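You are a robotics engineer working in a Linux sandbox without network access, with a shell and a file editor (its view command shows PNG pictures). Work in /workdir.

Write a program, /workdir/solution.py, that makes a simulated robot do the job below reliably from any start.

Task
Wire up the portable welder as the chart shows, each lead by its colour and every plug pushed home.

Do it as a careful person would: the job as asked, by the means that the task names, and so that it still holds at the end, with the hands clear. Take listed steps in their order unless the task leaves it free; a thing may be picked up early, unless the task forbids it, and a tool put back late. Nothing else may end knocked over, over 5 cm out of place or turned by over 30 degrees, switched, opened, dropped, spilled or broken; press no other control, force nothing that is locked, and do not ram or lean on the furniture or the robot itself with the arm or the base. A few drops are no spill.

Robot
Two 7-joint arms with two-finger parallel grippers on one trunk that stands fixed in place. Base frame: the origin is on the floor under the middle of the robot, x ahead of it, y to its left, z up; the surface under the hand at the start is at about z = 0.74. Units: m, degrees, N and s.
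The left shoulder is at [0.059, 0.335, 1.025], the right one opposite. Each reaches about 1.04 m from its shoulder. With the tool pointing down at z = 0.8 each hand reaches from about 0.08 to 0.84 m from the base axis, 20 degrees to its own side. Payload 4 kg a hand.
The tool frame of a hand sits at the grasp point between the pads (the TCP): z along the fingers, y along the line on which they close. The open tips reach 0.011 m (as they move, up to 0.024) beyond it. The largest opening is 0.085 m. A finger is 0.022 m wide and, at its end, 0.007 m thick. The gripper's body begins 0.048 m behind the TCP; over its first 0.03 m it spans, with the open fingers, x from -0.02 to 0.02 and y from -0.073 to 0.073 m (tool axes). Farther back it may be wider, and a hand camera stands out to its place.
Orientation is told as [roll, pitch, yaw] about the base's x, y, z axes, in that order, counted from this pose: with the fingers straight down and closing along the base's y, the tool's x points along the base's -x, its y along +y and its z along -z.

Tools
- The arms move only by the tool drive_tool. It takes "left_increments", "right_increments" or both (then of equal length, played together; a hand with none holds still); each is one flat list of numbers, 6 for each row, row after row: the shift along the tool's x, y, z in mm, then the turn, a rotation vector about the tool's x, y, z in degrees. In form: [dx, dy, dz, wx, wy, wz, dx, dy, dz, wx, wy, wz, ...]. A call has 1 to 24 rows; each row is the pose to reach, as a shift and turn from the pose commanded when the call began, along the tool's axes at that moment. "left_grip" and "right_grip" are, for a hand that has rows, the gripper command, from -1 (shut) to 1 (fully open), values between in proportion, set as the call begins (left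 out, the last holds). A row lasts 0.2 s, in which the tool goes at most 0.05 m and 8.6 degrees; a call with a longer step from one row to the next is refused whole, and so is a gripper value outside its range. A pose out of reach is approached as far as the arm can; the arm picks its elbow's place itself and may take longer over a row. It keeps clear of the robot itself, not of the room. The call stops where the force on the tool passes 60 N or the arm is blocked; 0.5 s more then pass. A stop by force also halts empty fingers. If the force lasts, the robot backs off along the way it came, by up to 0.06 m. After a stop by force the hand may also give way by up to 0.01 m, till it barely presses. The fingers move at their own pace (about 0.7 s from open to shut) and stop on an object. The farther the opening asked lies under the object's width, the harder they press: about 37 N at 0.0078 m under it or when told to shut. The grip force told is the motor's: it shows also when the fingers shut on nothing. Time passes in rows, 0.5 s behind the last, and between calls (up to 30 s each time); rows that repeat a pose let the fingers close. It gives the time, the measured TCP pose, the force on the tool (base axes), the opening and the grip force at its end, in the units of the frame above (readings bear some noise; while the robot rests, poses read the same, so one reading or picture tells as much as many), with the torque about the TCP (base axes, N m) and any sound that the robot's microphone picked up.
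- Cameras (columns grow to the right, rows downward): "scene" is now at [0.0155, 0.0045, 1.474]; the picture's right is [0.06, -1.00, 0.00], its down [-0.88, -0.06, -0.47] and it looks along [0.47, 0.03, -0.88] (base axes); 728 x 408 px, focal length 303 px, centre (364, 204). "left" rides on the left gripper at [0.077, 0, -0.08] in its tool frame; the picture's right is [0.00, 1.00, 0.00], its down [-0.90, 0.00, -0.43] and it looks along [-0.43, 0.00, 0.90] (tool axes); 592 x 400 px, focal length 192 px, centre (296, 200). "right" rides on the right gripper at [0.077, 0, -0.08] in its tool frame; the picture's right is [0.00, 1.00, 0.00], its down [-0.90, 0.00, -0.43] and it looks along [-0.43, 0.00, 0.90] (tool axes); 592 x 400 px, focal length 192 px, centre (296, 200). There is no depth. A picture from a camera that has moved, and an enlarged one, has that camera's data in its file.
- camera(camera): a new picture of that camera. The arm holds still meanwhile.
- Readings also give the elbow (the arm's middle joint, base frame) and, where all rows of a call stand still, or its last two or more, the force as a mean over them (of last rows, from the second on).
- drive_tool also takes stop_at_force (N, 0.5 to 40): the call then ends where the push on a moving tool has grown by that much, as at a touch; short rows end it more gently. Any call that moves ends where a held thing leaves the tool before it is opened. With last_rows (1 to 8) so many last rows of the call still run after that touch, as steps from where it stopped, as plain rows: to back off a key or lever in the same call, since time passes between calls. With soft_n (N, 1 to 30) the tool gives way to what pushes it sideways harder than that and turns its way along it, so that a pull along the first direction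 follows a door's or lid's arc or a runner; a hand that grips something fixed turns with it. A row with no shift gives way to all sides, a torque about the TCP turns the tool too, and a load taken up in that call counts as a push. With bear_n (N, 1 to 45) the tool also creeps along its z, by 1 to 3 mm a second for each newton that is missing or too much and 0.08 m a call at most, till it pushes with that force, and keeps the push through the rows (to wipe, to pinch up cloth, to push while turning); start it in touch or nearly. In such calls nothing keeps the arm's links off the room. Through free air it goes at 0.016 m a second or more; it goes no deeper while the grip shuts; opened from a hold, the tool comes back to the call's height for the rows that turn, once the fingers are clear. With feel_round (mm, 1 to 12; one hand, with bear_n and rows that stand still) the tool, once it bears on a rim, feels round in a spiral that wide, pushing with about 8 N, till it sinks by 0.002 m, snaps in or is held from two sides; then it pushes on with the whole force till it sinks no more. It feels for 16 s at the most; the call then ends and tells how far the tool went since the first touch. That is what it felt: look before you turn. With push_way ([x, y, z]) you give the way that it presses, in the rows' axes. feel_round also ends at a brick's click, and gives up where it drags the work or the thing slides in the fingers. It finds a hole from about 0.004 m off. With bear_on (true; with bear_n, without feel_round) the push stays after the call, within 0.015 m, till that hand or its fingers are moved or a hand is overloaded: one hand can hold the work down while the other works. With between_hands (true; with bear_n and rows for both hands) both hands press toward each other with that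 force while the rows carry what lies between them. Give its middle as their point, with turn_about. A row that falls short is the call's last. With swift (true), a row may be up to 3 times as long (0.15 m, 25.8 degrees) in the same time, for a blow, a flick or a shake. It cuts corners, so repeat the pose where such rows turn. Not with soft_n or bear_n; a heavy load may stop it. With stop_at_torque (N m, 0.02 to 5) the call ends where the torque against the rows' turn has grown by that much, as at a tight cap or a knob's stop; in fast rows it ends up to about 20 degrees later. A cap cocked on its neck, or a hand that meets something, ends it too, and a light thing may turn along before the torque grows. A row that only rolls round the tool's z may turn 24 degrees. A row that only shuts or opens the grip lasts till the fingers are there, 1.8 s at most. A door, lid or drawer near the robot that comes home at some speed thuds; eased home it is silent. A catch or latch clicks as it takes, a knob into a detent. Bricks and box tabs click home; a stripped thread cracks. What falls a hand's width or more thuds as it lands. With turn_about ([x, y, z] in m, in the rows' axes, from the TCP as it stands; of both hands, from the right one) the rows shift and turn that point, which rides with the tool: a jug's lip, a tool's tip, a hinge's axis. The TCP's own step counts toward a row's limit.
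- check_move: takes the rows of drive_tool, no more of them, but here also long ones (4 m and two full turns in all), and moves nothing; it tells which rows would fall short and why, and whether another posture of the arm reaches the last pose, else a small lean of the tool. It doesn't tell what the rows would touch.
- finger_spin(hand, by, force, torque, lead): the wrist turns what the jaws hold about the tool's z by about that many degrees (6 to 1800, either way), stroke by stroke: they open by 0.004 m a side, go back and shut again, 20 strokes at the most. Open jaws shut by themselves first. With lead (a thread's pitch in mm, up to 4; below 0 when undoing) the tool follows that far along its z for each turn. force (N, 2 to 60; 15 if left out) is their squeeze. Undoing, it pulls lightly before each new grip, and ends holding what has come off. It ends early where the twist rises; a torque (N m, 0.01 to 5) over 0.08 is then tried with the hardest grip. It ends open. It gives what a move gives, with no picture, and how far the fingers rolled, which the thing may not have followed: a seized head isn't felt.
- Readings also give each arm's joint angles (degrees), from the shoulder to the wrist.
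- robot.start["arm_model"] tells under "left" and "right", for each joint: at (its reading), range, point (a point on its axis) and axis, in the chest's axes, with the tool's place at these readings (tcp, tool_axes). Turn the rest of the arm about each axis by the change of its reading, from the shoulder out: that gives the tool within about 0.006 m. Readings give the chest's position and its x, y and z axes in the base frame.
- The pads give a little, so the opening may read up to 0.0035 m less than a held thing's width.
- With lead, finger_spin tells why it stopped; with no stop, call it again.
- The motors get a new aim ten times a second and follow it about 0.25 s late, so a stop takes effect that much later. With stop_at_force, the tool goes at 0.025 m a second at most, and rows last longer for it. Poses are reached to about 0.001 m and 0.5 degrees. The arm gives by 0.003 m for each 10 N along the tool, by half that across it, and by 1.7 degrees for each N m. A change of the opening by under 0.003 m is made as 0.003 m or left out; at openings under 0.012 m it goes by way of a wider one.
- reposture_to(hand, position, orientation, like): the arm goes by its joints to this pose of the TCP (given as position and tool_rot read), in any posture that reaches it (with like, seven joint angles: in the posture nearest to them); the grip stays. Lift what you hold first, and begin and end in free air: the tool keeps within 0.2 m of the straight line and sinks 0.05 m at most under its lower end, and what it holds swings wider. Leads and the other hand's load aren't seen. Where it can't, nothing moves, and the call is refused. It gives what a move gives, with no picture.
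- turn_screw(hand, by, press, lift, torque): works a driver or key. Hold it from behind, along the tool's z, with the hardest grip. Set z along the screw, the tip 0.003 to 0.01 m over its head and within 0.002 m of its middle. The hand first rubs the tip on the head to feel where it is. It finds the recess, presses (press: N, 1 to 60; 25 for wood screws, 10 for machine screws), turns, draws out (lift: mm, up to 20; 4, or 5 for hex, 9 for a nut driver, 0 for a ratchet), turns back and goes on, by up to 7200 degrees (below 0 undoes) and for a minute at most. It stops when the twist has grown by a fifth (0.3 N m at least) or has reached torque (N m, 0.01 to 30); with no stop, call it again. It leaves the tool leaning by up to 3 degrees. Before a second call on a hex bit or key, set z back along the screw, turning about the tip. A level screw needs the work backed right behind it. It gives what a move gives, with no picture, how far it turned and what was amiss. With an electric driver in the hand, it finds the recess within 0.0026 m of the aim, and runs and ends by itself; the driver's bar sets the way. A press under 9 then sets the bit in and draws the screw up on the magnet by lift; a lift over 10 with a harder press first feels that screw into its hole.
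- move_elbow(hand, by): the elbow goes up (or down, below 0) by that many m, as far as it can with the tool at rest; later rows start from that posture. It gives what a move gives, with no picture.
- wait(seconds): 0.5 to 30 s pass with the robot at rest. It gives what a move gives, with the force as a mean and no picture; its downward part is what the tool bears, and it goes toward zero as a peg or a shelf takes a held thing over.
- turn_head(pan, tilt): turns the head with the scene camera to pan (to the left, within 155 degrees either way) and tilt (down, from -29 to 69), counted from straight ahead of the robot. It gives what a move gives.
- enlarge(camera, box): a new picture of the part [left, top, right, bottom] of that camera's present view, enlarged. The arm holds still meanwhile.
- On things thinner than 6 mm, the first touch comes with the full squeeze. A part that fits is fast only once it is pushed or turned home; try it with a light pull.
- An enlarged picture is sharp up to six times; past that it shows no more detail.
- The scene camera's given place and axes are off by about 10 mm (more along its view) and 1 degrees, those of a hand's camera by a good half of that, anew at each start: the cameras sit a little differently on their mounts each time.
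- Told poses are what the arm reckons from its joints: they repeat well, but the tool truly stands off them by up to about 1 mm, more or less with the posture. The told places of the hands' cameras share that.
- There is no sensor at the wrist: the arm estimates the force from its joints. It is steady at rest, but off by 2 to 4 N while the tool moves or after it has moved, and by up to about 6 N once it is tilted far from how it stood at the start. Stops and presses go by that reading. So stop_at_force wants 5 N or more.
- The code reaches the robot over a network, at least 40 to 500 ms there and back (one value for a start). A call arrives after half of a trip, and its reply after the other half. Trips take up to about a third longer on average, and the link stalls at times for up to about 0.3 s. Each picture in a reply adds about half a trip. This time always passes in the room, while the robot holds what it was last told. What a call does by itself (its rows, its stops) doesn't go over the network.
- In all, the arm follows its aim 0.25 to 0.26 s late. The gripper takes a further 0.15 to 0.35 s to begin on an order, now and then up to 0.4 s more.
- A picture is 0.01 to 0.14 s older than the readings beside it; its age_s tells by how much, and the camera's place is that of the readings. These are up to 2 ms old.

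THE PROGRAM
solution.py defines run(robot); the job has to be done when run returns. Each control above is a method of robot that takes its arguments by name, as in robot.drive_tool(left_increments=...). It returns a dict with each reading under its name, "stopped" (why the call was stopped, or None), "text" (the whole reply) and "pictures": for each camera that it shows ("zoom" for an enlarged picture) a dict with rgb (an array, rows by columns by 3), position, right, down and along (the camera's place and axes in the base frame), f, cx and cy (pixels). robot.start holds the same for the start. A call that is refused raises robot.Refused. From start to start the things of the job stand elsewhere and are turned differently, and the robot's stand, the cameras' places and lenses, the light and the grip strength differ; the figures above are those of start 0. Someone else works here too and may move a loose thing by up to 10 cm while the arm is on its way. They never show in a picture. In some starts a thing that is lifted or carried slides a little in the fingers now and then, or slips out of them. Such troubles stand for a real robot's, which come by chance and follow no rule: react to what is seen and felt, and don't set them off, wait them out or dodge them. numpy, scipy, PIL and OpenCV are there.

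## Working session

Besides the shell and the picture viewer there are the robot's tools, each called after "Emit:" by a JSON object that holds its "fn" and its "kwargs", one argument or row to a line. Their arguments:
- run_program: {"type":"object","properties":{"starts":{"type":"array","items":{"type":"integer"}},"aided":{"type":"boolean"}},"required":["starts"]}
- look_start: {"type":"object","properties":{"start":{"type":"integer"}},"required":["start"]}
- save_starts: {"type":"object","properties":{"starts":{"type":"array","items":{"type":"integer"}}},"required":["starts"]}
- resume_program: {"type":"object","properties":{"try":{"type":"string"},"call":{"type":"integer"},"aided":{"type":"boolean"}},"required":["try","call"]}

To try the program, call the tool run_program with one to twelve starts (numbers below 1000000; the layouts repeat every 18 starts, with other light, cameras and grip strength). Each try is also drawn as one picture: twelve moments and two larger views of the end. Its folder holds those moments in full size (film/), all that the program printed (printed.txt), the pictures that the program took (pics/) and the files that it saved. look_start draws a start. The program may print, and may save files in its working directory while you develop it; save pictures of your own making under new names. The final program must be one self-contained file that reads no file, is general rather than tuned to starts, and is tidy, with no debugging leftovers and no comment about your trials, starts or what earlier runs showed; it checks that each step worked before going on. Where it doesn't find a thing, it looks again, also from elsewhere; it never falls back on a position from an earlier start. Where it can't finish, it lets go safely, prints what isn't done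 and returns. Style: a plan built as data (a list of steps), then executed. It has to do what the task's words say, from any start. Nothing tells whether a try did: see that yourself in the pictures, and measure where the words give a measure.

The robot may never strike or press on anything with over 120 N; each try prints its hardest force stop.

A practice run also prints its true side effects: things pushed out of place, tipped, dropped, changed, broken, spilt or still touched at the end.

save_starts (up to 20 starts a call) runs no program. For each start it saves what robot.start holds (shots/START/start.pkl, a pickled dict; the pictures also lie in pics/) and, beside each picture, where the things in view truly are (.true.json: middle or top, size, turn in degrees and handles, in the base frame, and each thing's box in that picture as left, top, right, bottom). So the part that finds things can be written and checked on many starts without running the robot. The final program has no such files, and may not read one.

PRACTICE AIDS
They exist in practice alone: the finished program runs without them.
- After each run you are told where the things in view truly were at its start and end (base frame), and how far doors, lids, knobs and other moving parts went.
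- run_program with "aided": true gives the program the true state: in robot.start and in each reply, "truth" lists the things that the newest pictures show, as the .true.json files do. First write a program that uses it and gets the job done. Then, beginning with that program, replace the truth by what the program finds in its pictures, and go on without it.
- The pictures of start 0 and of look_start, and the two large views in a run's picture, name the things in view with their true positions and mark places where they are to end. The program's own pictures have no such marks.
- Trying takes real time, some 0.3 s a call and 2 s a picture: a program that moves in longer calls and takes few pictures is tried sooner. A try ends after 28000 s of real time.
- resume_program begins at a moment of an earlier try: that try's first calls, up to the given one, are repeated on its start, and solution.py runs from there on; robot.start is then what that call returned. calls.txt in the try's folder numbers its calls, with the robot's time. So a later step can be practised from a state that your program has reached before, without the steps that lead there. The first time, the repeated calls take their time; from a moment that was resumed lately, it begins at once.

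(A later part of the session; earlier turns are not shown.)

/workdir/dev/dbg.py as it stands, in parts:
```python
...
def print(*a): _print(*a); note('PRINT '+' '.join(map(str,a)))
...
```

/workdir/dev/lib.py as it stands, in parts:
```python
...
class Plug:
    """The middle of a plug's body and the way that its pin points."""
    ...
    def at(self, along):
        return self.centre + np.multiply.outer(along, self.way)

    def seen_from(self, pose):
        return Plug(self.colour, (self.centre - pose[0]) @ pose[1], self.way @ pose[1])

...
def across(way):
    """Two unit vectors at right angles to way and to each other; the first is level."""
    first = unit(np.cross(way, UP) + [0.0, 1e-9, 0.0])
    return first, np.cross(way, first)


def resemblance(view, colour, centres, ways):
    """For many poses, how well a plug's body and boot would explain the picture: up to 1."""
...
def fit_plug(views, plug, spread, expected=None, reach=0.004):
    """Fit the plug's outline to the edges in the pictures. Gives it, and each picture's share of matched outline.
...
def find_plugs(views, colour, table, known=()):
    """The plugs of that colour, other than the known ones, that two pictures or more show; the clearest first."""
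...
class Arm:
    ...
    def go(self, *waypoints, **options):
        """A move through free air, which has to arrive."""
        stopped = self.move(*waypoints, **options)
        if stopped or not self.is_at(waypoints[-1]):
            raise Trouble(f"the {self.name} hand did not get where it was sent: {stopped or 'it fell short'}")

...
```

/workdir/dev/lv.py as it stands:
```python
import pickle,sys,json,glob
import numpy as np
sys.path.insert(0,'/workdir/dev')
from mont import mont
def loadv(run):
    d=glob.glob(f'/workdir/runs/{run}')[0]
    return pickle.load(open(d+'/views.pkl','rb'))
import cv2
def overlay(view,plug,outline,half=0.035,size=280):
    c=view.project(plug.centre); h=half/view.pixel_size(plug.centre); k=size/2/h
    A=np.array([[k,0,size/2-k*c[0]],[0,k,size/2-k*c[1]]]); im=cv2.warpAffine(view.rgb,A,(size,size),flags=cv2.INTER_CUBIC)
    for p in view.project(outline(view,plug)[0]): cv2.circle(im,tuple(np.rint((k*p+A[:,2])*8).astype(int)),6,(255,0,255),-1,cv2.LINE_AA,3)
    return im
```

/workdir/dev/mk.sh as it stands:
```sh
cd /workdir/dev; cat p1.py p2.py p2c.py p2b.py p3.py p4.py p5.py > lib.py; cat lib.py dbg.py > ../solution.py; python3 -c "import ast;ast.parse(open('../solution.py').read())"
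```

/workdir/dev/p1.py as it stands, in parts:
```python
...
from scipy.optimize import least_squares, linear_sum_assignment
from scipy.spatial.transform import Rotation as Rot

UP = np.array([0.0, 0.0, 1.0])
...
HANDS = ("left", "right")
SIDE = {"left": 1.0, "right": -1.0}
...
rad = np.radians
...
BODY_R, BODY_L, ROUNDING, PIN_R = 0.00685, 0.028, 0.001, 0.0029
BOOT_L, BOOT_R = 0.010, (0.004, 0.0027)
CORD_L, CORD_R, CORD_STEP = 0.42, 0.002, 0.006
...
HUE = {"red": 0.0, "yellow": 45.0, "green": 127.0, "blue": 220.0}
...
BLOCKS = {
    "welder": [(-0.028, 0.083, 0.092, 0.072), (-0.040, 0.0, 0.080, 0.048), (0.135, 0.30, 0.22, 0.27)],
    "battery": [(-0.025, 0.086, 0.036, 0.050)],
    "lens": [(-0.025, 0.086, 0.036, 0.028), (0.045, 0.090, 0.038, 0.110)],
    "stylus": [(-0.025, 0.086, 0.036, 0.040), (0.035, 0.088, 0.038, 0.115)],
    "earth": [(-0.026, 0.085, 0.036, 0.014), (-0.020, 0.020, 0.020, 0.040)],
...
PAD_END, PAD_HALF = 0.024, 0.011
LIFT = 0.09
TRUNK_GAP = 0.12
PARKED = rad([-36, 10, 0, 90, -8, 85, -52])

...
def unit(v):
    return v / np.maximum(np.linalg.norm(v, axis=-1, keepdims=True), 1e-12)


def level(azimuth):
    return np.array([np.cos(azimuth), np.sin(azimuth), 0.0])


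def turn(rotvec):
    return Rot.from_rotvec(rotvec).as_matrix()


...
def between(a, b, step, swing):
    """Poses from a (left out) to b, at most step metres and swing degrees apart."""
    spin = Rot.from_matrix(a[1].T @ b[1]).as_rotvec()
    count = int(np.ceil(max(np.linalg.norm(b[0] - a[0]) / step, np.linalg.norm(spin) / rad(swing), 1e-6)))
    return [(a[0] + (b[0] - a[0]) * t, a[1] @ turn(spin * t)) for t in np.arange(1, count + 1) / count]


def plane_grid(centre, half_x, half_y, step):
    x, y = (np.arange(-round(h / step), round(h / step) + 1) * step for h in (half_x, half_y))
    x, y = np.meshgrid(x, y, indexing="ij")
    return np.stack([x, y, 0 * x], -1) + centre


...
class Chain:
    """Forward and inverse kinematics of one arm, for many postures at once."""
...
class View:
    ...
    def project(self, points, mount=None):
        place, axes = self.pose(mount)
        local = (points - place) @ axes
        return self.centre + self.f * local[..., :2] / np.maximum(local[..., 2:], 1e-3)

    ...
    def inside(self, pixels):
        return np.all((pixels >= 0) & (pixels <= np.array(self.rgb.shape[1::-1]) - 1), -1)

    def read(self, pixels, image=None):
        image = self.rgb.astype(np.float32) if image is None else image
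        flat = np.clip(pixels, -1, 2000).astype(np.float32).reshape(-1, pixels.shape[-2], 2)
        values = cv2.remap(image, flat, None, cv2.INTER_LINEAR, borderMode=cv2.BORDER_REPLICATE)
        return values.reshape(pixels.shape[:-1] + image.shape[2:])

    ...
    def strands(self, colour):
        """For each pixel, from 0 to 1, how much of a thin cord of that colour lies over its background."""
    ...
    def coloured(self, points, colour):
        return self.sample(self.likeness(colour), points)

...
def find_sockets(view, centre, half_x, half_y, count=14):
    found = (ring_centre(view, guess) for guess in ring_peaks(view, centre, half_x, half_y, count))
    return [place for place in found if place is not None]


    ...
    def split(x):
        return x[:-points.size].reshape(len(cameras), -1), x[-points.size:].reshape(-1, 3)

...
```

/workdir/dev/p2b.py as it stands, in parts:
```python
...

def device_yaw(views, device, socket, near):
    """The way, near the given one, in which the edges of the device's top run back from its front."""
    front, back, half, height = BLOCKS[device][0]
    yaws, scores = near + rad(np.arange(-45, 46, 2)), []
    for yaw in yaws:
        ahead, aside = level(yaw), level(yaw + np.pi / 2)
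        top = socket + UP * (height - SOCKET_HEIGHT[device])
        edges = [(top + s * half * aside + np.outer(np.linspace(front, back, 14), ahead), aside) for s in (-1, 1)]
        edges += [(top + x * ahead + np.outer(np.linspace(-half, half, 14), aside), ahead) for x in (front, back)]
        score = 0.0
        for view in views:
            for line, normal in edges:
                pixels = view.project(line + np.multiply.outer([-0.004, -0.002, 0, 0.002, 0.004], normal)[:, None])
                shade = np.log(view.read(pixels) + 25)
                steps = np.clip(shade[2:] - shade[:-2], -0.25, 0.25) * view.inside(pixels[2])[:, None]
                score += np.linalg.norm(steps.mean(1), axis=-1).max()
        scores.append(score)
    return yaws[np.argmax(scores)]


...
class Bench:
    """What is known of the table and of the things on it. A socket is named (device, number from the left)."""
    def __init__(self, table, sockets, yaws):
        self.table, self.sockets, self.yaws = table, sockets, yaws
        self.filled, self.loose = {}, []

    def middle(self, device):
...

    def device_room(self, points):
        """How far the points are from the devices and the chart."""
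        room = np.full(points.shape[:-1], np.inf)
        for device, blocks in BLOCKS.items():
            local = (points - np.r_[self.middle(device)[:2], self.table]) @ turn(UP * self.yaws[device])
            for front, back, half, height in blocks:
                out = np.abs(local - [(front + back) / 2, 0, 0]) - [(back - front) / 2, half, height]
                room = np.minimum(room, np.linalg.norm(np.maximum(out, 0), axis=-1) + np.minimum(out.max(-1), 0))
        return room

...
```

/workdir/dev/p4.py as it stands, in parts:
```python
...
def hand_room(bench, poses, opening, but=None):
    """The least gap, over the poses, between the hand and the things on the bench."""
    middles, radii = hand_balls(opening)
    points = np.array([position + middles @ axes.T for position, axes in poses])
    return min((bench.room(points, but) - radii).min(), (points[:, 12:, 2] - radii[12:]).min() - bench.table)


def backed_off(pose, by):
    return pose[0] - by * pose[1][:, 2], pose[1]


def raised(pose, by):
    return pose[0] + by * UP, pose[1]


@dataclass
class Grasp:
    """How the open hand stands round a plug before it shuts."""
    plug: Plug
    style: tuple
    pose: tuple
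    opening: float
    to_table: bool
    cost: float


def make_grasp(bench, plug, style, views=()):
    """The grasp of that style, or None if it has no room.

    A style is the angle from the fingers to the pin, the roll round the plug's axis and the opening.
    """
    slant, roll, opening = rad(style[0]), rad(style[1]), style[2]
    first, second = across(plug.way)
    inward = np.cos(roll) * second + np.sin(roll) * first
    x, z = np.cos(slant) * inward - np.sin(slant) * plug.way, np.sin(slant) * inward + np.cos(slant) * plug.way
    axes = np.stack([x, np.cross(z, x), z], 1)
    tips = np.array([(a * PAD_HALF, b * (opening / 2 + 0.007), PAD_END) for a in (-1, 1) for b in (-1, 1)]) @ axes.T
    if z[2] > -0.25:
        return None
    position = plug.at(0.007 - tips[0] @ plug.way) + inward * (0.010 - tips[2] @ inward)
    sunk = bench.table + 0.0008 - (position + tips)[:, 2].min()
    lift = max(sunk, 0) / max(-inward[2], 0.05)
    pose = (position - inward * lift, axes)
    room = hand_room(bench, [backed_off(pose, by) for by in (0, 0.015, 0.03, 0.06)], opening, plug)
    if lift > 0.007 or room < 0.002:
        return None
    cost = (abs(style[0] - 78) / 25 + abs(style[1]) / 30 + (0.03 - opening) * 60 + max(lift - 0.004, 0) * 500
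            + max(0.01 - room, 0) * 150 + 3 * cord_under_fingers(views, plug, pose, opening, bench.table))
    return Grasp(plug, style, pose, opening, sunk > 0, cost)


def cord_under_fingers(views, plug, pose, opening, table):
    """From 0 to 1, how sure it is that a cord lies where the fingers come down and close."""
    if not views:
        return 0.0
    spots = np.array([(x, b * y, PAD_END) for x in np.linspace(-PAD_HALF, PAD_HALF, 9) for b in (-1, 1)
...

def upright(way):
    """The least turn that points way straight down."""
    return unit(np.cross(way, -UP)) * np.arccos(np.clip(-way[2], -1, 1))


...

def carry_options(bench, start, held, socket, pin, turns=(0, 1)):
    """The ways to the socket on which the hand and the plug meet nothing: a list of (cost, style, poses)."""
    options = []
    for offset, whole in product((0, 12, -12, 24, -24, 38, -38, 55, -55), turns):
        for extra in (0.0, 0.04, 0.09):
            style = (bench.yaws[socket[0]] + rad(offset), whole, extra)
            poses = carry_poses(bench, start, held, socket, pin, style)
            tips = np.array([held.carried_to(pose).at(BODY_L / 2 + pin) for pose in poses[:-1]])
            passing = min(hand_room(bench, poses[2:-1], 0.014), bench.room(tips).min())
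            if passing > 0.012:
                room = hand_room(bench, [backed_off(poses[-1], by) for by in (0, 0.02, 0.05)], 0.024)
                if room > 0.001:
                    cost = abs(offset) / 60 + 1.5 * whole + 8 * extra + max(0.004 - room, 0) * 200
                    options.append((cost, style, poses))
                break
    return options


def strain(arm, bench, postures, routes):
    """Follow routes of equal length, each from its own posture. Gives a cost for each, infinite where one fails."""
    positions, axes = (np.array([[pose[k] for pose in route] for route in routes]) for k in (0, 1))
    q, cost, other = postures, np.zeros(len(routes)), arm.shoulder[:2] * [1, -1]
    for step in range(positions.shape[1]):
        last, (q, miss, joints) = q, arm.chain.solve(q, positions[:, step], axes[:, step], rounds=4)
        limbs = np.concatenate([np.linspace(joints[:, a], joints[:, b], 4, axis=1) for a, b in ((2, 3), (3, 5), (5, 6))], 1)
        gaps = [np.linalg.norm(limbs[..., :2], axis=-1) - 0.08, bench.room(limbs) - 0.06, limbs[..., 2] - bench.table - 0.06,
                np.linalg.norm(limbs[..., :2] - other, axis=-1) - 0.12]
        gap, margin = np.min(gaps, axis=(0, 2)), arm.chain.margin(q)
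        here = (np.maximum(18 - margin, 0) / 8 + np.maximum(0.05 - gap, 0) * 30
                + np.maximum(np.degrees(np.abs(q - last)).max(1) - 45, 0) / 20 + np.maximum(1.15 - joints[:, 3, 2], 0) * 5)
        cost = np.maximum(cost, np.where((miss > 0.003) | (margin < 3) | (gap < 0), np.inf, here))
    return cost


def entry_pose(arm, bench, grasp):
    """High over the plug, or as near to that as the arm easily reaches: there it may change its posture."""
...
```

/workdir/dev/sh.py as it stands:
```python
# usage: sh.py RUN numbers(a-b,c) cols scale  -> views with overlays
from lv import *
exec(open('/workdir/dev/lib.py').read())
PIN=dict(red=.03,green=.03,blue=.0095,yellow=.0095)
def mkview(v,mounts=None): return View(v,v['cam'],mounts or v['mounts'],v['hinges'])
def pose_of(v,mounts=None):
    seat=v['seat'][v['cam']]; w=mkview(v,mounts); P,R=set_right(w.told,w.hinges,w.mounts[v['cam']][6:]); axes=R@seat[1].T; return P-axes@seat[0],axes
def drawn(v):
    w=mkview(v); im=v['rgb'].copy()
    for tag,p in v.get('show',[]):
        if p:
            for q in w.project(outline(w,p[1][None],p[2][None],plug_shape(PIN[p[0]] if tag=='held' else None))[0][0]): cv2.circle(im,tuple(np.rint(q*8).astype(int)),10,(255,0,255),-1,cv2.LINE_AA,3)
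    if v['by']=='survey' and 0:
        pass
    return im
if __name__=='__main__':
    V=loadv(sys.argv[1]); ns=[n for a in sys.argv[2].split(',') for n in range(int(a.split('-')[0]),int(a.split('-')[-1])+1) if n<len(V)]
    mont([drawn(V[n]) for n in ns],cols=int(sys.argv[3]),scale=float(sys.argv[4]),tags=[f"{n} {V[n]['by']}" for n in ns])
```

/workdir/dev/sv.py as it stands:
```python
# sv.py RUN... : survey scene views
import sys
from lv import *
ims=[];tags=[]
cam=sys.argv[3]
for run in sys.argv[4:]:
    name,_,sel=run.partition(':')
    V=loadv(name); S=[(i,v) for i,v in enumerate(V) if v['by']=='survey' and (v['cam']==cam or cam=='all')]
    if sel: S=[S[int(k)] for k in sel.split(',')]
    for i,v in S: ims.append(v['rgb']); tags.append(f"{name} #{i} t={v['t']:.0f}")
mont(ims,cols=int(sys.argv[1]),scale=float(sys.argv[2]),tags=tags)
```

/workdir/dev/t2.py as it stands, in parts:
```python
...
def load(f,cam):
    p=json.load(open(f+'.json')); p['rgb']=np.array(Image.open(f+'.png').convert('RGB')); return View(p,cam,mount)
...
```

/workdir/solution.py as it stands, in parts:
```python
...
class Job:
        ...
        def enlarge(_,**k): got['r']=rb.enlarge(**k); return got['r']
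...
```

View /workdir/v/a.png

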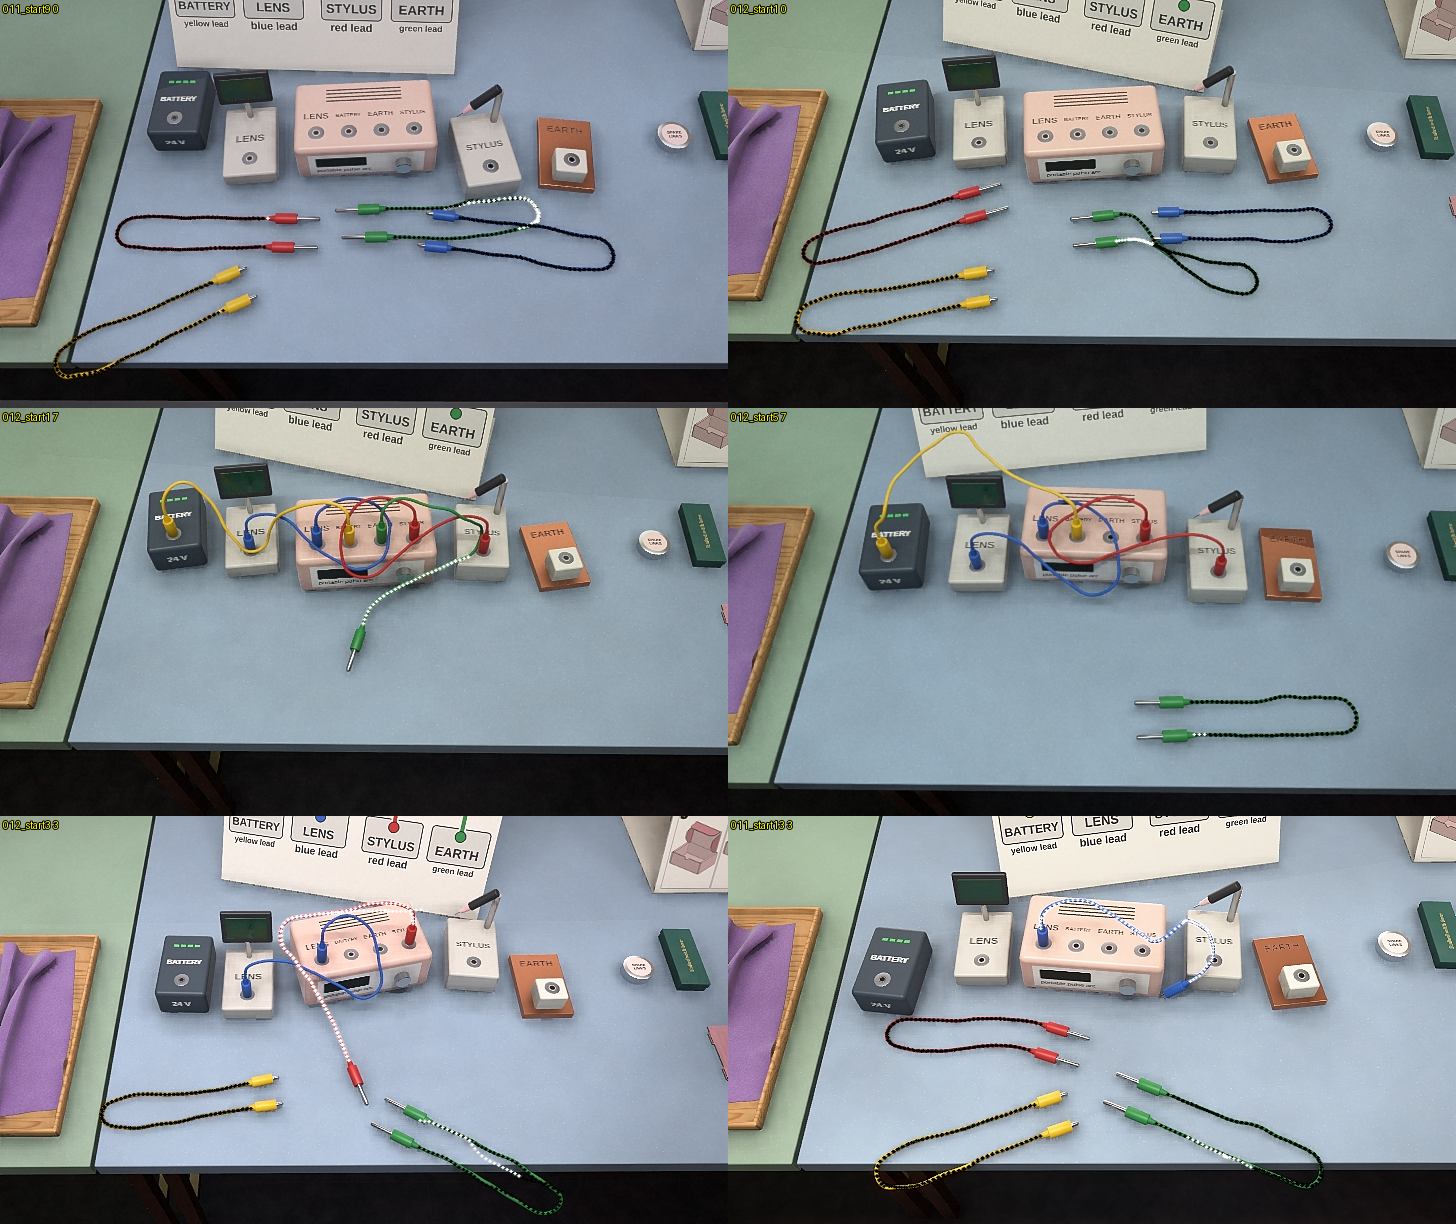

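```bash
cd /workdir/dev; mkdir -p old3; cp p*.py old3/
cat > p2c.py <<'E'


# ---------------------------------------------------------------- cords

def trace_cord(views, plug, table):
    """Points CORD_STEP apart, from the plug's middle along its cord for as far as the pictures show that."""
    maps = [cv2.GaussianBlur(view.strands(plug.colour), (0, 0), 1.0) for view in views]
    random, count = np.random.default_rng(0), 900
    paths, scores = plug.at(-np.arange(0, BODY_L / 2 + BOOT_L + 0.001, CORD_STEP))[None], np.zeros(1)
    best = (0.0, paths[0])
    for _ in range(round(CORD_L / CORD_STEP) - 1):
        parents = np.arange(count) % len(paths)
        last, way = paths[parents, -1], unit(paths[parents, -1] - paths[parents, -2])
        points = last + CORD_STEP * unit(way + random.normal(0, 0.22, (count, 3)))
        points[:, 2] = np.maximum(points[:, 2], table + CORD_R)
        pixels = [view.project(points) for view in views]
        seen = np.sort([view.read(at, image) * view.inside(at) for view, at, image in zip(views, pixels, maps)], axis=0)
        bend, aloft = np.linalg.norm(unit(points - last) - way, axis=1), np.minimum((points[:, 2] - table) / 0.012, 1)
        scores = scores[parents] + np.sqrt(seen[-1] * seen[-2]) + 0.3 * seen.sum(0) - 0.35 - 1.5 * bend ** 2 - 0.15 * aloft
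        order = np.argsort(-scores)
        kept = order[np.sort(np.unique(np.rint(points[order] / 0.0012), axis=0, return_index=True)[1])[:80]]
        paths, scores = np.concatenate([paths[parents[kept]], points[kept, None]], 1), scores[kept]
        if scores[0] > best[0]:
            best = (scores[0], paths[0])
        elif scores[0] < best[0] - 4:
            break
    return best[1]


def finely(cords):
    """Points along the cords, a quarter of a step apart."""
    return np.concatenate([np.zeros((0, 3))] + [np.linspace(c[:-1], c[1:], 4, endpoint=False).reshape(-1, 3) for c in cords])


def lies_on(views, cords, upper, lower):
    """Whether the lead of the upper colour is the one that shows where the two cross."""
    points, others = finely(cords[upper]), finely(cords[lower])
    crossings = points[(cdist(points[:, :2], others[:, :2]) < 0.0012).any(1)]
    return sum((view.coloured(crossings, upper) - view.coloured(crossings, lower)).sum() for view in views) > 0.5
E
python3 - <<'E'
s=open('p1.py').read()
s=s.replace("from scipy.spatial.transform","from scipy.spatial.distance import cdist\nfrom scipy.spatial.transform")
open('p1.py','w').write(s)

s=open('p2b.py').read()
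s=s.replace('''        self.filled, self.loose = {}, []
''','''        self.filled, self.loose, self.cords = {}, [], {}
''')
s=s.replace('''    def device_room(self, points):''','''    def other_cords(self, colour):
        return finely(cord for other, cords in self.cords.items() if other != colour for cord in cords)

    def device_room(self, points):''')
s+='''

def standing_plug(views, plug):
    """An upright plug near this one, fitted to the pictures that show it; and how many of them agree with it."""
    near = [view for view in views if resemblance(view, plug.colour, plug.centre[None], plug.way[None])[0] > 0.1]
    plug, shares = fit_plug(near, plug, spread=(np.eye(3) / 0.003, np.eye(3) / 0.02))
    return plug, np.sum(shares > 0.5)


def signs_of(views, bench, socket, reach):
    """Where, within reach of its known place, the socket or the plug in it shows: rows of a place and its votes."""
    known = bench.sockets[socket]
    if socket in bench.filled:
        colour, grid = bench.filled[socket], plane_grid(known, reach, reach, 0.002)
        votes = sum(view.coloured(grid + UP * height, colour) for view in views for height in (0.007, 0.014, 0.021))
        votes = cv2.GaussianBlur(votes, (0, 0), 2.0)
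        peaks = grid[(votes == cv2.dilate(votes, np.ones((11, 11)))) & (votes > 3.5)]
        fits = [standing_plug(views, Plug(colour, peak + UP * BODY_L / 2, -UP)) for peak in peaks]
        signs = [(*plug.centre[:2], known[2], count) for plug, count in fits if abs(plug.at(BODY_L / 2)[2] - known[2]) < 0.004]
    else:
        rings = [ring for view in views for ring in find_sockets(view, known, reach, reach, 10)]
        signs = [(*ring, np.sum(np.linalg.norm(rings - ring, axis=1) < 0.003)) for ring in rings]
    others = [place for other, place in bench.sockets.items() if other[0] != socket[0]]
    signs = np.reshape(signs, (-1, 4))
    return signs[(signs[:, 3] > 0) & (cdist(signs[:, :3], others) > 0.02).all(1)]


def find_again(views, bench, device):
    """Look for the device by its sockets and the plugs in them. Tells whether it has moved, and notes where to."""
    sockets = [socket for socket in bench.sockets if socket[0] == device]
    known = np.array([bench.sockets[socket] for socket in sockets])
    yaws = rad(np.arange(-40, 40.1, 0.5)) if len(sockets) > 1 else np.zeros(1)
    for reach in (0.008, 0.13):
        signs = [signs_of(views, bench, socket, reach) for socket in sockets]
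        tried = [known[None]] + [sign[:3] + (known - known[i]) @ turn(-yaws[:, None] * UP) for i in range(len(sockets)) for sign in signs[i]]
        tried = np.concatenate(tried)
        support = np.stack([(np.minimum(rows[:, 3], 2) * np.exp(-(cdist(tried[:, i], rows[:, :3]) / 0.004) ** 2)).max(1, initial=0)
                            for i, rows in enumerate(signs)], 1)
        moved = np.linalg.norm(tried - known, axis=2).max(1)
        best = np.argmax(np.sqrt(support).sum(1) - 2 * moved)
        if support[best].min() > 0.5:
            break
    if moved[best] < 0.002 or support[best].sum() < (0.7 if moved[best] < 0.012 else 1.3) * np.sqrt(len(sockets)):
        return False
    bench.sockets.update(zip(sockets, tried[best]))
    bench.yaws[device] = row_yaw(tried[best]) if len(sockets) > 1 else device_yaw(views, device, tried[best, 0], bench.yaws[device])
    return True
'''
s=s.replace('''def device_yaw(views''','''def row_yaw(row):
    return np.arctan2(*(row[0] - row[-1])[1::-1]) - np.pi / 2


def device_yaw(views''')
open('p2b.py','w').write(s)

s=open('p4.py').read()
a=s.index('def make_grasp'); b=s.index('def upright')
s=s[:a]+'''def make_grasp(bench, plug, style, radius=BODY_R):
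    """The grasp of that style on a plug, or on a piece of cord given as one; None if it has no room.

    A style is the angle from the fingers to the pin, the roll round the plug's axis and the opening.
    """
    slant, roll, opening = rad(style[0]), rad(style[1]), style[2]
    first, second = across(plug.way)
    inward = np.cos(roll) * second + np.sin(roll) * first
    x, z = np.cos(slant) * inward - np.sin(slant) * plug.way, np.sin(slant) * inward + np.cos(slant) * plug.way
    axes = np.stack([x, np.cross(z, x), z], 1)
    tips = np.array([(a * PAD_HALF, b * (opening / 2 + 0.007), PAD_END) for a in (-1, 1) for b in (-1, 1)]) @ axes.T
    position = plug.at(0.007 - tips[0] @ plug.way) + inward * (0.010 - tips[2] @ inward)
    sunk = bench.table + 0.0008 - (position + tips)[:, 2].min()
    lift = max(sunk, 0) / max(-inward[2], 0.05)
    if z[2] > -0.25 or lift > 0.010 - 0.44 * radius:
        return None
    pose = (position - inward * lift, axes)
    room = hand_room(bench, [backed_off(pose, by) for by in (0, 0.015, 0.03, 0.06)], opening, plug)
    if room < 0.002:
        return None
    cords = np.abs((bench.other_cords(plug.colour) - pose[0]) @ axes - [0, 0, PAD_END - 0.02])
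    caught = np.clip((np.array([PAD_HALF + 0.004, opening / 2 + 0.010, 0.024]) - cords).min(1) / 0.004, 0, 1)
    cost = (abs(style[0] - 78) / 25 + np.degrees(abs(np.arcsin(axes[2, 1]))) / 30 + (0.03 - opening) * 60
            + min(max(lift - 0.004, 0) * 500, 1.5) + max(0.01 - room, 0) * 150 + 3 * caught.max(initial=0))
    return Grasp(plug, style, pose, opening, sunk > 0, cost)


def best_grasps(grasps):
    return sorted((grasp for grasp in grasps if grasp), key=lambda grasp: grasp.cost)


def grasps_for(bench, plug):
    """The grasps in which the plug can be seen well and pushed home."""
    return best_grasps(make_grasp(bench, plug, style) for style in product((78, 70), ROLLS, (0.03, 0.022)))


def pinches_for(bench, plug, cord):
    """The grasps, on the plug or on its cord, that will do to pull it elsewhere."""
    grasps = [make_grasp(bench, plug, style) for style in product((90, 70, 55, 40), ROLLS, (0.03, 0.022))]
    for k, sign in product(range(7, min(len(cord) - 1, 36), 2), (1, -1)):
        piece = Plug(plug.colour, cord[k], sign * unit(cord[k - 1] - cord[k + 1]))
        for grasp in best_grasps(make_grasp(bench, piece, style, CORD_R) for style in product((90, 70, 50), ROLLS, (0.03,)))[:1]:
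            grasp.cost += 15 * k * CORD_STEP
            grasps.append(grasp)
    return best_grasps(grasps)


'''+s[b:]
s=s.replace('''def strain(''','''def laying_options(bench, grasp, plug):
    """The ways to pull the plug, by that grasp, to a free place before the devices: a list of (cost, poses)."""
    ahead, aside, middle = level(bench.yaws["welder"]), level(bench.yaws["welder"] + np.pi / 2), bench.middle("welder")
    anchors = [bench.sockets[socket] for socket, colour in bench.filled.items() if colour == plug.colour]
    (position, axes), cords, options = grasp.pose, bench.other_cords(plug.colour), []
    lowest = bench.table + 0.003 - PAD_END * axes[2, 2] + PAD_HALF * abs(axes[2, 0]) + 0.022 * abs(axes[2, 1])
    for out, side, swing in product((0.12, 0.15, 0.18), np.arange(-0.15, 0.16, 0.03), (0, 40, -40, 80, -80)):
        centre, spin = middle - out * ahead + (side + (plug.centre - middle) @ aside) * aside, turn(UP * rad(swing))
        laid = Plug(plug.colour, np.r_[centre[:2], bench.table + BODY_R], spin @ plug.way)
        goal = laid.centre + spin @ (position - plug.centre)
        goal[2] = max(goal[2], lowest)
        free = CORD_L - np.linalg.norm(grasp.plug.centre - plug.centre)
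        if (middle - goal) @ ahead > 0.21 or any(np.linalg.norm(goal - anchor) > 0.66 * free for anchor in anchors):
            continue
        drawn = position - 0.025 * ahead + 0.02 * UP
        poses = [(drawn + t * (goal - drawn) + UP * 0.045 * np.sin(np.pi * t) ** 0.5, turn(UP * rad(swing) * t) @ axes)
                 for t in (0, 0.1, 0.3, 0.5, 0.7, 0.9, 0.99)] + [(goal, spin @ axes)]
        if hand_room(bench, poses, 0.014, plug) > 0.002:
            spots = np.r_[laid.at(np.array([-0.02, 0, 0.03])), [goal]]
            clutter = max(0.035 - cdist(spots[:, :2], cords[:, :2]).min(initial=1), 0)
            cramped = max(0.09 - bench.device_room(spots).min(), 0)
            options.append((50 * (clutter + cramped) + 1.5 * max(laid.way @ ahead, 0) + 4 * abs(side) + abs(swing) / 90, poses))
    return sorted(options, key=lambda option: option[0])[:8]


def strain(''')
s=s.replace('''a list of (cost, style, poses)."""
    options = []''','''a list of (cost, poses)."""
    options = []''').replace("options.append((cost, style, poses))","options.append((cost, [start] + poses))")
s=s.replace("def carry_options(bench, start, held, socket, pin, turns=(0, 1)):","def carry_options(bench, start, held, socket, pin):").replace("-55), turns):","-55), (0, 1)):")
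a=s.index('@dataclass\nclass Route')
s=s[:a]+'''@dataclass
class Route:
    """One arm's whole way with one plug, from the entry pose on: to a socket or, with none, to a better place."""
    cost: float
    arm: object
    posture: np.ndarray
    entry: tuple
    grasp: Grasp
    socket: tuple
    picking: list
    carrying: list


def routes_for(arms, bench, grasp, socket, options, cost=0.0):
    routes = []
    for arm in arms:
        entry = entry_pose(arm, bench, grasp)
        picking = between(entry, backed_off(grasp.pose, 0.06), 0.15, 90) + [grasp.pose]
        tried = [Route(cost + grasp.cost + more, arm, posture, entry, grasp, socket, picking, poses)
                 for posture in postures_at(arm, entry) for more, poses in options]
        if tried:
            strains = strain(arm, bench, np.array([r.posture for r in tried]), [picking + r.carrying for r in tried])
            for route, more in zip(tried, strains):
                route.cost += more
            routes += [route for route in tried if np.isfinite(route.cost)]
    return routes


def plugging_routes(arms, bench, plugs, sockets, pin):
    """The routes that take one of the plugs to one of the sockets. A plug close to a device had better go first."""
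    routes = []
    for plug in plugs:
        cramped = sum(max(0.1 - bench.device_room(other.centre), 0) for other in plugs if other is not plug)
        for grasp, socket in product(grasps_for(bench, plug)[:2], sockets):
            options = carry_options(bench, raised(grasp.pose, LIFT), plug.seen_from(grasp.pose), socket, pin)
            distance = np.linalg.norm(bench.sockets[socket] - plug.centre)
            routes += routes_for(arms, bench, grasp, socket, options, 8 * distance + 50 * cramped)
    return routes


def fetching_routes(arms, bench, plugs):
    routes = []
    for plug in plugs:
        cord = min(bench.cords[plug.colour], key=lambda points: np.linalg.norm(points[0] - plug.centre))
        for grasp in pinches_for(bench, plug, cord)[:5]:
            routes += routes_for(arms, bench, grasp, None, laying_options(bench, grasp, plug))
    return routes
'''
open('p4.py','w').write(s)
s=open('p1.py').read()
s=s.replace("LIFT = 0.09\n","LIFT = 0.09\nROLLS = (0, 8, -8, 16, -16, 30, -30, 50, -50, 75, -75, 105, -105, 140, -140, 180)\n")
open('p1.py','w').write(s)
E
sh mk.sh
cat > off.py <<'E'
# offline helpers: bench + arms from a saved survey
import sys,time
from sh import *
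class FakeArm:
    def __init__(s,st,name):
        s.name,s.side=name,SIDE[name]; s.chain=Chain(st['arm_model'][name],np.array(st['chest position'])); s.shoulder=s.chain.points[1]
def survey_of(name,k,refind=False):
    V=loadv(name); S=[i for i,v in enumerate(V) if v['by']=='survey' and v['cam']=='scene']; i=S[int(k)]
    views=[mkview(v) for v in V[i:i+3]]; b0=V[i]['bench']; b=Bench(b0['table'],dict(b0['sockets']),dict(b0['yaws'])); b.filled=dict(b0['filled'])
    if refind:
        for d in BLOCKS:
            t=time.time(); old=b.middle(d),b.yaws[d]
            if find_again(views,b,d) or time.time()-t>0.8: print('   ',name,k,d,'moved',(1000*(b.middle(d)-old[0])).round(1),np.degrees(b.yaws[d]-old[1]).round(1),f'{time.time()-t:.1f}s')
    for colour in HUE:
        seated=[b.seated(s,colour) for s,o in b.filled.items() if o==colour]
        loose=find_plugs(views,colour,b.table,seated)[:2-len(seated)] if len(seated)<2 else []
        b.loose+=loose; b.cords[colour]=[trace_cord(views,p,b.table) for p in seated+loose]
    st=pickle.load(open(f"../shots/{int(name.split('start')[1])%18}/start.pkl",'rb'))
    return views,b,[FakeArm(st,h) for h in HANDS],len(S)
E
cat > t23.py <<'E'
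from off import *
for name in sys.argv[1:]:
    views,b,arms,n=survey_of(name,0)
    print(name,[(u,l) for u in HUE for l in HUE if u!=l and lies_on(views,b.cords,u,l)], [int(1000*(c[:,2].max()-b.table)) for cs in b.cords.values() for c in cs])
    for k in range(n): survey_of(name,k,True)
E
python3 t23.py 012_start0 012_start1 012_start2 012_start3 012_start4 012_start5 011_start9 011_start13
```

```text
012_start0 [('yellow', 'red')] [7, 7, 8, 8, 9, 8, 7, 7]
    012_start0 7 welder moved [0. 0. 0.] 0.0 1.1s
    012_start0 8 welder moved [0. 0. 0.] 0.0 1.0s
    012_start0 8 stylus moved [1.4 6.7 0. ] -3.0 0.1s
012_start1 [] [6, 7, 7, 7, 41, 24, 7, 8]
    012_start1 3 lens moved [ 2.8 -0.7  0. ] 1.0 0.1s
    012_start1 4 lens moved [ 4.7 -7.6  0. ] 3.0 0.1s
    012_start1 5 welder moved [0. 0. 0.] 0.0 1.2s
    012_start1 5 lens moved [ 5.1 -4.5  0. ] 1.0 0.1s
    012_start1 6 welder moved [0. 0. 0.] 0.0 1.0s
    012_start1 8 earth moved [-18.7  -0.    0. ] 3.0 0.1s
012_start2 [] [6, 7, 7, 7, 7, 7, 7, 7]
    012_start2 8 stylus moved [-4.8  2.2  0. ] -1.0 0.1s
012_start3 [] [7, 6, 7, 6, 6, 66, 6, 6]
    012_start3 3 welder moved [ 3. -1.  0.] 1.0 2.4s
    012_start3 4 welder moved [0. 0. 0.] 0.0 2.3s
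    012_start3 5 welder moved [0. 0. 0.] 0.0 2.4s
    012_start3 6 welder moved [0. 0. 0.] 0.0 2.3s
    012_start3 7 welder moved [0. 0. 0.] 0.0 2.3s
    012_start3 7 battery moved [1.3 7.2 0. ] -9.0 0.1s
    012_start3 8 welder moved [0. 0. 0.] 0.0 2.3s
    012_start3 8 battery moved [1.8 7.5 0. ] -7.0 0.1s
    012_start3 9 welder moved [0. 0. 0.] 0.0 2.5s
    012_start3 9 battery moved [1.5 7.2 0. ] -9.0 0.1s
012_start4 [('red', 'yellow'), ('green', 'blue')] [7, 7, 7, 7, 8, 8, 7, 7]
012_start5 [] [6, 6, 9, 8, 7, 7, 7, 7]
    012_start5 4 welder moved [0. 0. 0.] 0.0 1.6s
    012_start5 5 welder moved [0. 0. 0.] 0.0 1.0s
    012_start5 9 stylus moved [-1.   5.9  0. ] -3.0 0.1s
011_start9 [] [8, 7, 8, 7, 110, 7, 7, 7]
    011_start9 2 stylus moved [-6.1 15.5  0. ] -15.0 0.2s
    011_start9 3 stylus moved [-6.5 15.   0. ] -15.0 0.2s
    011_start9 4 stylus moved [-6.6 15.9  0. ] -15.0 0.2s
    011_start9 7 welder moved [-0.9  0.   0. ] 2.7 0.3s
    011_start9 8 welder moved [-1.   0.1  0. ] 2.7 0.2s
    011_start9 9 welder moved [-1.5  0.3  0. ] 1.7 0.4s
    011_start9 10 welder moved [-3.2  0.4  0. ] 2.2 0.2s
011_start13 [] [6, 7, 7, 7, 77, 6, 6, 6]
```

```bash
cd /workdir/dev; cat > t24.py <<'E'
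from off import *
np.set_printoptions(precision=3,suppress=True)
for name,k in (('012_start3',3),('012_start3',5),('012_start0',8),('012_start1',5)):
    views,b,arms,n=survey_of(name,k)
    print(name,k,b.filled)
    for i in range(4): print(' ',i,b.sockets['welder',i],[tuple(map(float,r.round(3)[[0,1,3]])) for r in signs_of(views,b,('welder',i),0.13)])
E
python3 t24.py; python3 sv.py 2 1.0 scene 012_start3:3,5 012_start0:8 012_start1:5
```

```text
012_start3 3 {('welder', 0): 'blue', ('lens', 0): 'blue'}
  0 [ 0.575 -0.023  0.812] [(0.577, -0.024, 3.0)]
  1 [ 0.583 -0.064  0.812] [(0.586, -0.065, 1.0), (0.596, -0.106, 1.0), (0.578, -0.174, 1.0), (0.577, -0.027, 1.0), (0.558, -0.034, 1.0), (0.577, -0.023, 1.0), (0.53, 0.005, 1.0)]
  2 [ 0.592 -0.105  0.813] [(0.586, -0.065, 1.0), (0.572, -0.233, 1.0), (0.596, -0.106, 1.0), (0.578, -0.173, 1.0), (0.577, -0.026, 2.0), (0.558, -0.034, 1.0), (0.577, -0.024, 2.0), (0.529, 0.005, 1.0)]
  3 [ 0.602 -0.146  0.813] [(0.586, -0.065, 1.0), (0.572, -0.233, 1.0), (0.596, -0.106, 1.0), (0.578, -0.173, 1.0), (0.535, -0.267, 1.0), (0.577, -0.026, 2.0), (0.558, -0.033, 1.0), (0.577, -0.274, 1.0), (0.577, -0.024, 2.0)]
012_start3 5 {('welder', 0): 'blue', ('lens', 0): 'blue', ('battery', 0): 'yellow'}
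  0 [ 0.575 -0.023  0.812] [(0.548, -0.066, 3.0)]
  1 [ 0.583 -0.064  0.812] [(0.573, -0.157, 1.0), (0.562, -0.113, 1.0)]
  2 [ 0.592 -0.105  0.813] [(0.573, -0.157, 1.0), (0.562, -0.113, 1.0), (0.523, -0.198, 1.0)]
  3 [ 0.602 -0.146  0.813] [(0.573, -0.157, 1.0), (0.562, -0.113, 1.0), (0.535, -0.267, 1.0), (0.523, -0.198, 1.0), (0.578, -0.273, 1.0)]
012_start0 8 {('welder', 0): 'blue', ('lens', 0): 'blue', ('welder', 3): 'red', ('stylus', 0): 'red', ('welder', 2): 'green', ('earth', 0): 'green'}
  0 [0.468 0.08  0.813] [(0.468, 0.08, 2.0)]
  1 [0.466 0.038 0.812] [(0.466, 0.038, 2.0), (0.468, 0.08, 2.0), (0.462, -0.046, 2.0), (0.415, 0.156, 1.0), (0.469, 0.079, 2.0), (0.464, -0.006, 1.0), (0.465, 0.037, 2.0), (0.463, -0.044, 2.0), (0.431, 0.082, 1.0)]
  2 [ 0.463 -0.004  0.812] []
  3 [ 0.461 -0.046  0.812] [(0.461, -0.046, 3.0), (0.477, -0.136, 1.0)]
012_start1 5 {('welder', 0): 'blue', ('lens', 0): 'blue', ('welder', 3): 'red', ('stylus', 0): 'red', ('welder', 1): 'yellow'}
  0 [0.549 0.078 0.812] [(0.55, 0.079, 2.0)]
  1 [0.55  0.037 0.816] [(0.551, 0.036, 3.0)]
  2 [ 0.557 -0.005  0.814] [(0.543, -0.137, 1.0), (0.553, 0.036, 2.0), (0.55, 0.077, 1.0), (0.562, -0.046, 1.0), (0.551, 0.081, 1.0), (0.554, 0.038, 2.0)]
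  3 [ 0.56  -0.047  0.813] [(0.561, -0.047, 3.0)]
```

View /workdir/v/a.png

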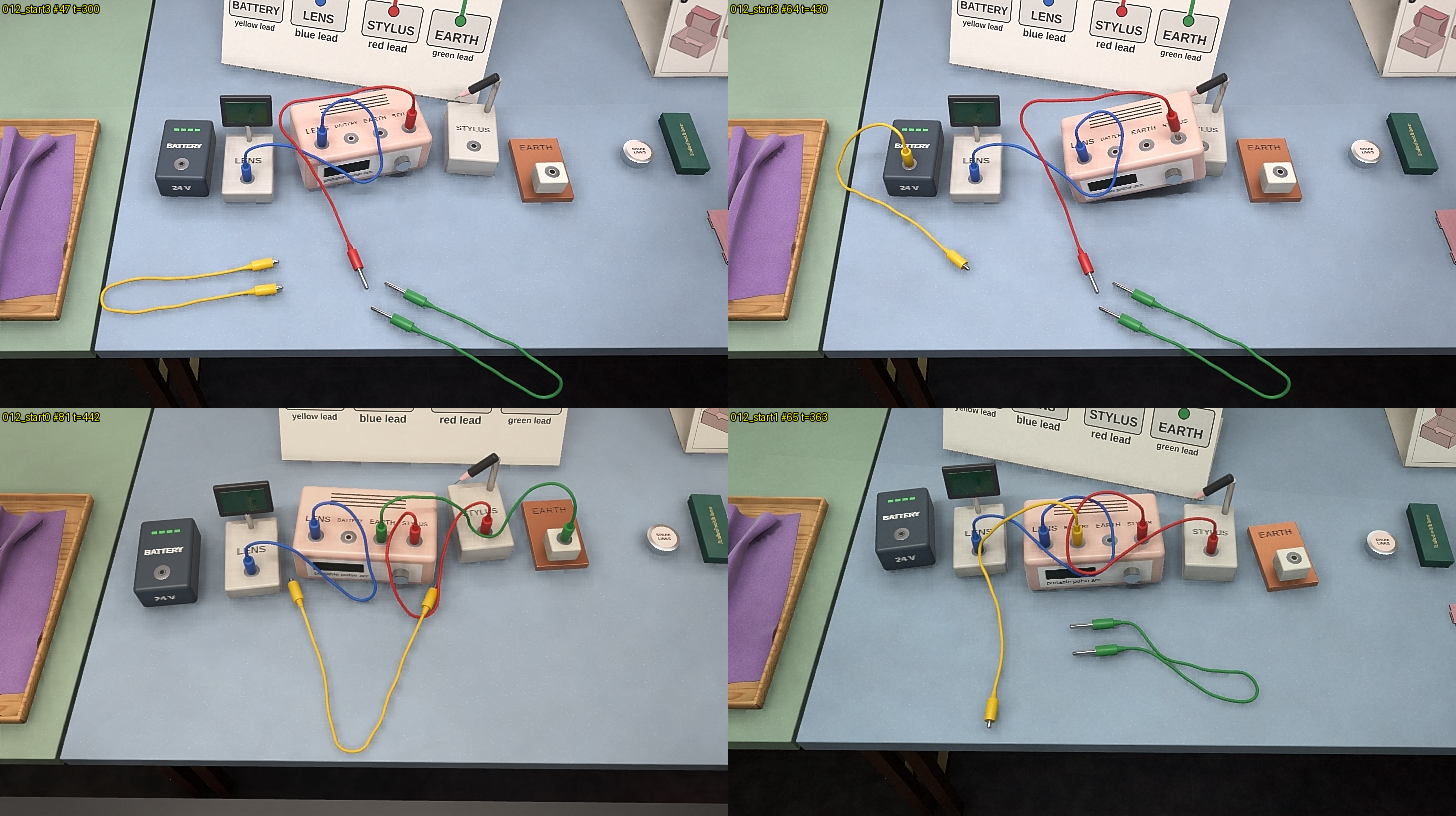

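```bash
cd /workdir/dev; python3 - <<'E'
s=open('x1.py').read()
s=s[:s.index("EXP='''")]+'''EXP=\'\'\'
side(0,1.3)
go(-21,n=8,stop_at_force=12)
go(0,**{hand+'_grip':-0.44})
go(22.5,n=3)
go(0,**{hand+'_grip':-1}); print(st[0][hand+'_gripper_width'])
robot.enlarge(camera=hand,box=[196,130,396,265])
go(0,n=1,rest=1,bear_n=32,feel_round=2,push_way=way(),turn_about=[-0.05,0,0.03])
print(st[0]['time_s']-s['time_s'],st[0][hand+'_gripper_width'])
robot.enlarge(camera=hand,box=[196,130,396,265])
go(0,**{hand+'_grip':-0.44})
\'\'\'
'''
open('x1.py','w').write(s)
E
cat lib.py x1.py > ../solution.py
```

```text
(no output)
```

Emit:
{"fn": "resume_program", "kwargs": {
  "try": "012_start4",
  "call": 152
}}

```text
start 4: the program ran to its end; ended at 294 s after 9 calls; force stops 0; side effects: none; picture: runs/020_start4/film.png
truly, at the start (base frame, m): yellow lead middle [0.299, 0.17, 0.743]; yellow plug middle [0.24, 0.06, 0.747], turned 174.0 degrees; yellow plug middle [0.278, 0.047, 0.747], turned -177.0 degrees; blue lead middle [0.329, -0.148, 0.743]; blue plug middle [0.344, -0.024, 0.747], turned 174.0 degrees; blue plug middle [0.382, -0.036, 0.747], turned -30.0 degrees; red lead middle [0.347, 0.259, 0.744]; red plug middle [0.322, 0.127, 0.747], turned 176.0 degrees; red plug middle [0.361, 0.125, 0.747], turned 178.0 degrees; green lead middle [0.302, -0.214, 0.744]; green plug middle [0.245, -0.092, 0.747], turned -161.0 degrees; green plug middle [0.293, -0.079, 0.747], turned 178.0 degrees; stylus stand middle [0.533, -0.144, 0.797], turned -98.0 degrees; battery pack middle [0.525, 0.273, 0.765], turned -88.0 degrees; portable welder middle [0.498, 0.019, 0.776], turned -99.0 degrees; lens stand middle [0.481, 0.18, 0.795], turned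 -90.0 degrees
truly, at the end (base frame, m): yellow lead middle [0.298, 0.17, 0.743]; yellow plug middle [0.24, 0.06, 0.747], turned 172.0 degrees; yellow plug middle [0.277, 0.048, 0.747], turned -179.0 degrees; blue lead middle [0.46, 0.069, 0.821]; blue plug middle [0.45, 0.18, 0.782], turned -135.0 degrees; blue plug middle [0.487, 0.085, 0.827], turned -151.0 degrees; red lead middle [0.47, -0.03, 0.837]; red plug middle [0.504, -0.14, 0.794], turned -8.0 degrees; red plug middle [0.466, -0.039, 0.816], turned -21.0 degrees; green lead middle [0.32, -0.208, 0.743]; green plug middle [0.297, -0.077, 0.747], turned 21.0 degrees; stylus stand middle [0.533, -0.144, 0.797], turned -98.0 degrees; earth block middle [0.538, -0.242, 0.76], turned -88.0 degrees; portable welder middle [0.498, 0.019, 0.776], turned -99.0 degrees; round tin middle [0.505, -0.395, 0.748], turned -90.0 degrees; wiring chart middle [0.74, -0.013, 0.873], turned -99.0 degrees
-21 at [ -0.6   1.3 -19.5] rot [ 0.2 -0.1  0.2] F [-0.   1.8  5.1] T [0.09 0.36 0.2 ]   {'stop_at_force': 12}
-21 at [ -0.5   1.4 -19.5] rot [ 0.  -0.1  0.1] F [ 1.9 -0.4  2.1] T [-0.    0.32  0.16]   {'left_grip': -0.44}
1.5 at [0.1 1.2 1.4] rot [ 0. -0. -0.] F [1.9 0.1 1. ] T [-0.02  0.17  0.05]   
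1.5 at [0.2 1.4 1.5] rot [ 0.1 -0.1  0.1] F [2.3 0.9 1.7] T [0.   0.19 0.02]   {'left_grip': -1}
0.0079
1.5 at [-0.2  0.8 -2.1] rot [-0.4 -0.9  1.5] F [2.3 1.8 9.3] T [-0.    0.03  0.06]   {'bear_n': 32, 'feel_round': 2, 'push_way': [-0.9759167619387474, 0.004187792311591748, 0.2181030402414079], 'turn_about': [-0.05, 0, 0.03]}
26.600000000000023 0.0076
1.5 at [-0.3  0.8 -2.1] rot [-0.4 -0.9  1.5] F [0.5 0.5 1.1] T [-0.05  0.24  0.01]   {'left_grip': -0.44}
```

```bash
cd /workdir/dev; sed -i 's/^go(0,n=1,rest=1,bear_n=32,feel_round=2,push_way=way(),turn_about=\[-0.05,0,0.03\])/go(0,n=1,rest=14,bear_n=30,soft_n=3,push_way=way(),turn_about=[-0.05,0,0.03])/' x1.py; grep bear_n x1.py; cat lib.py x1.py > ../solution.py
```

```text
go(0,n=1,rest=14,bear_n=30,soft_n=3,push_way=way(),turn_about=[-0.05,0,0.03])
```

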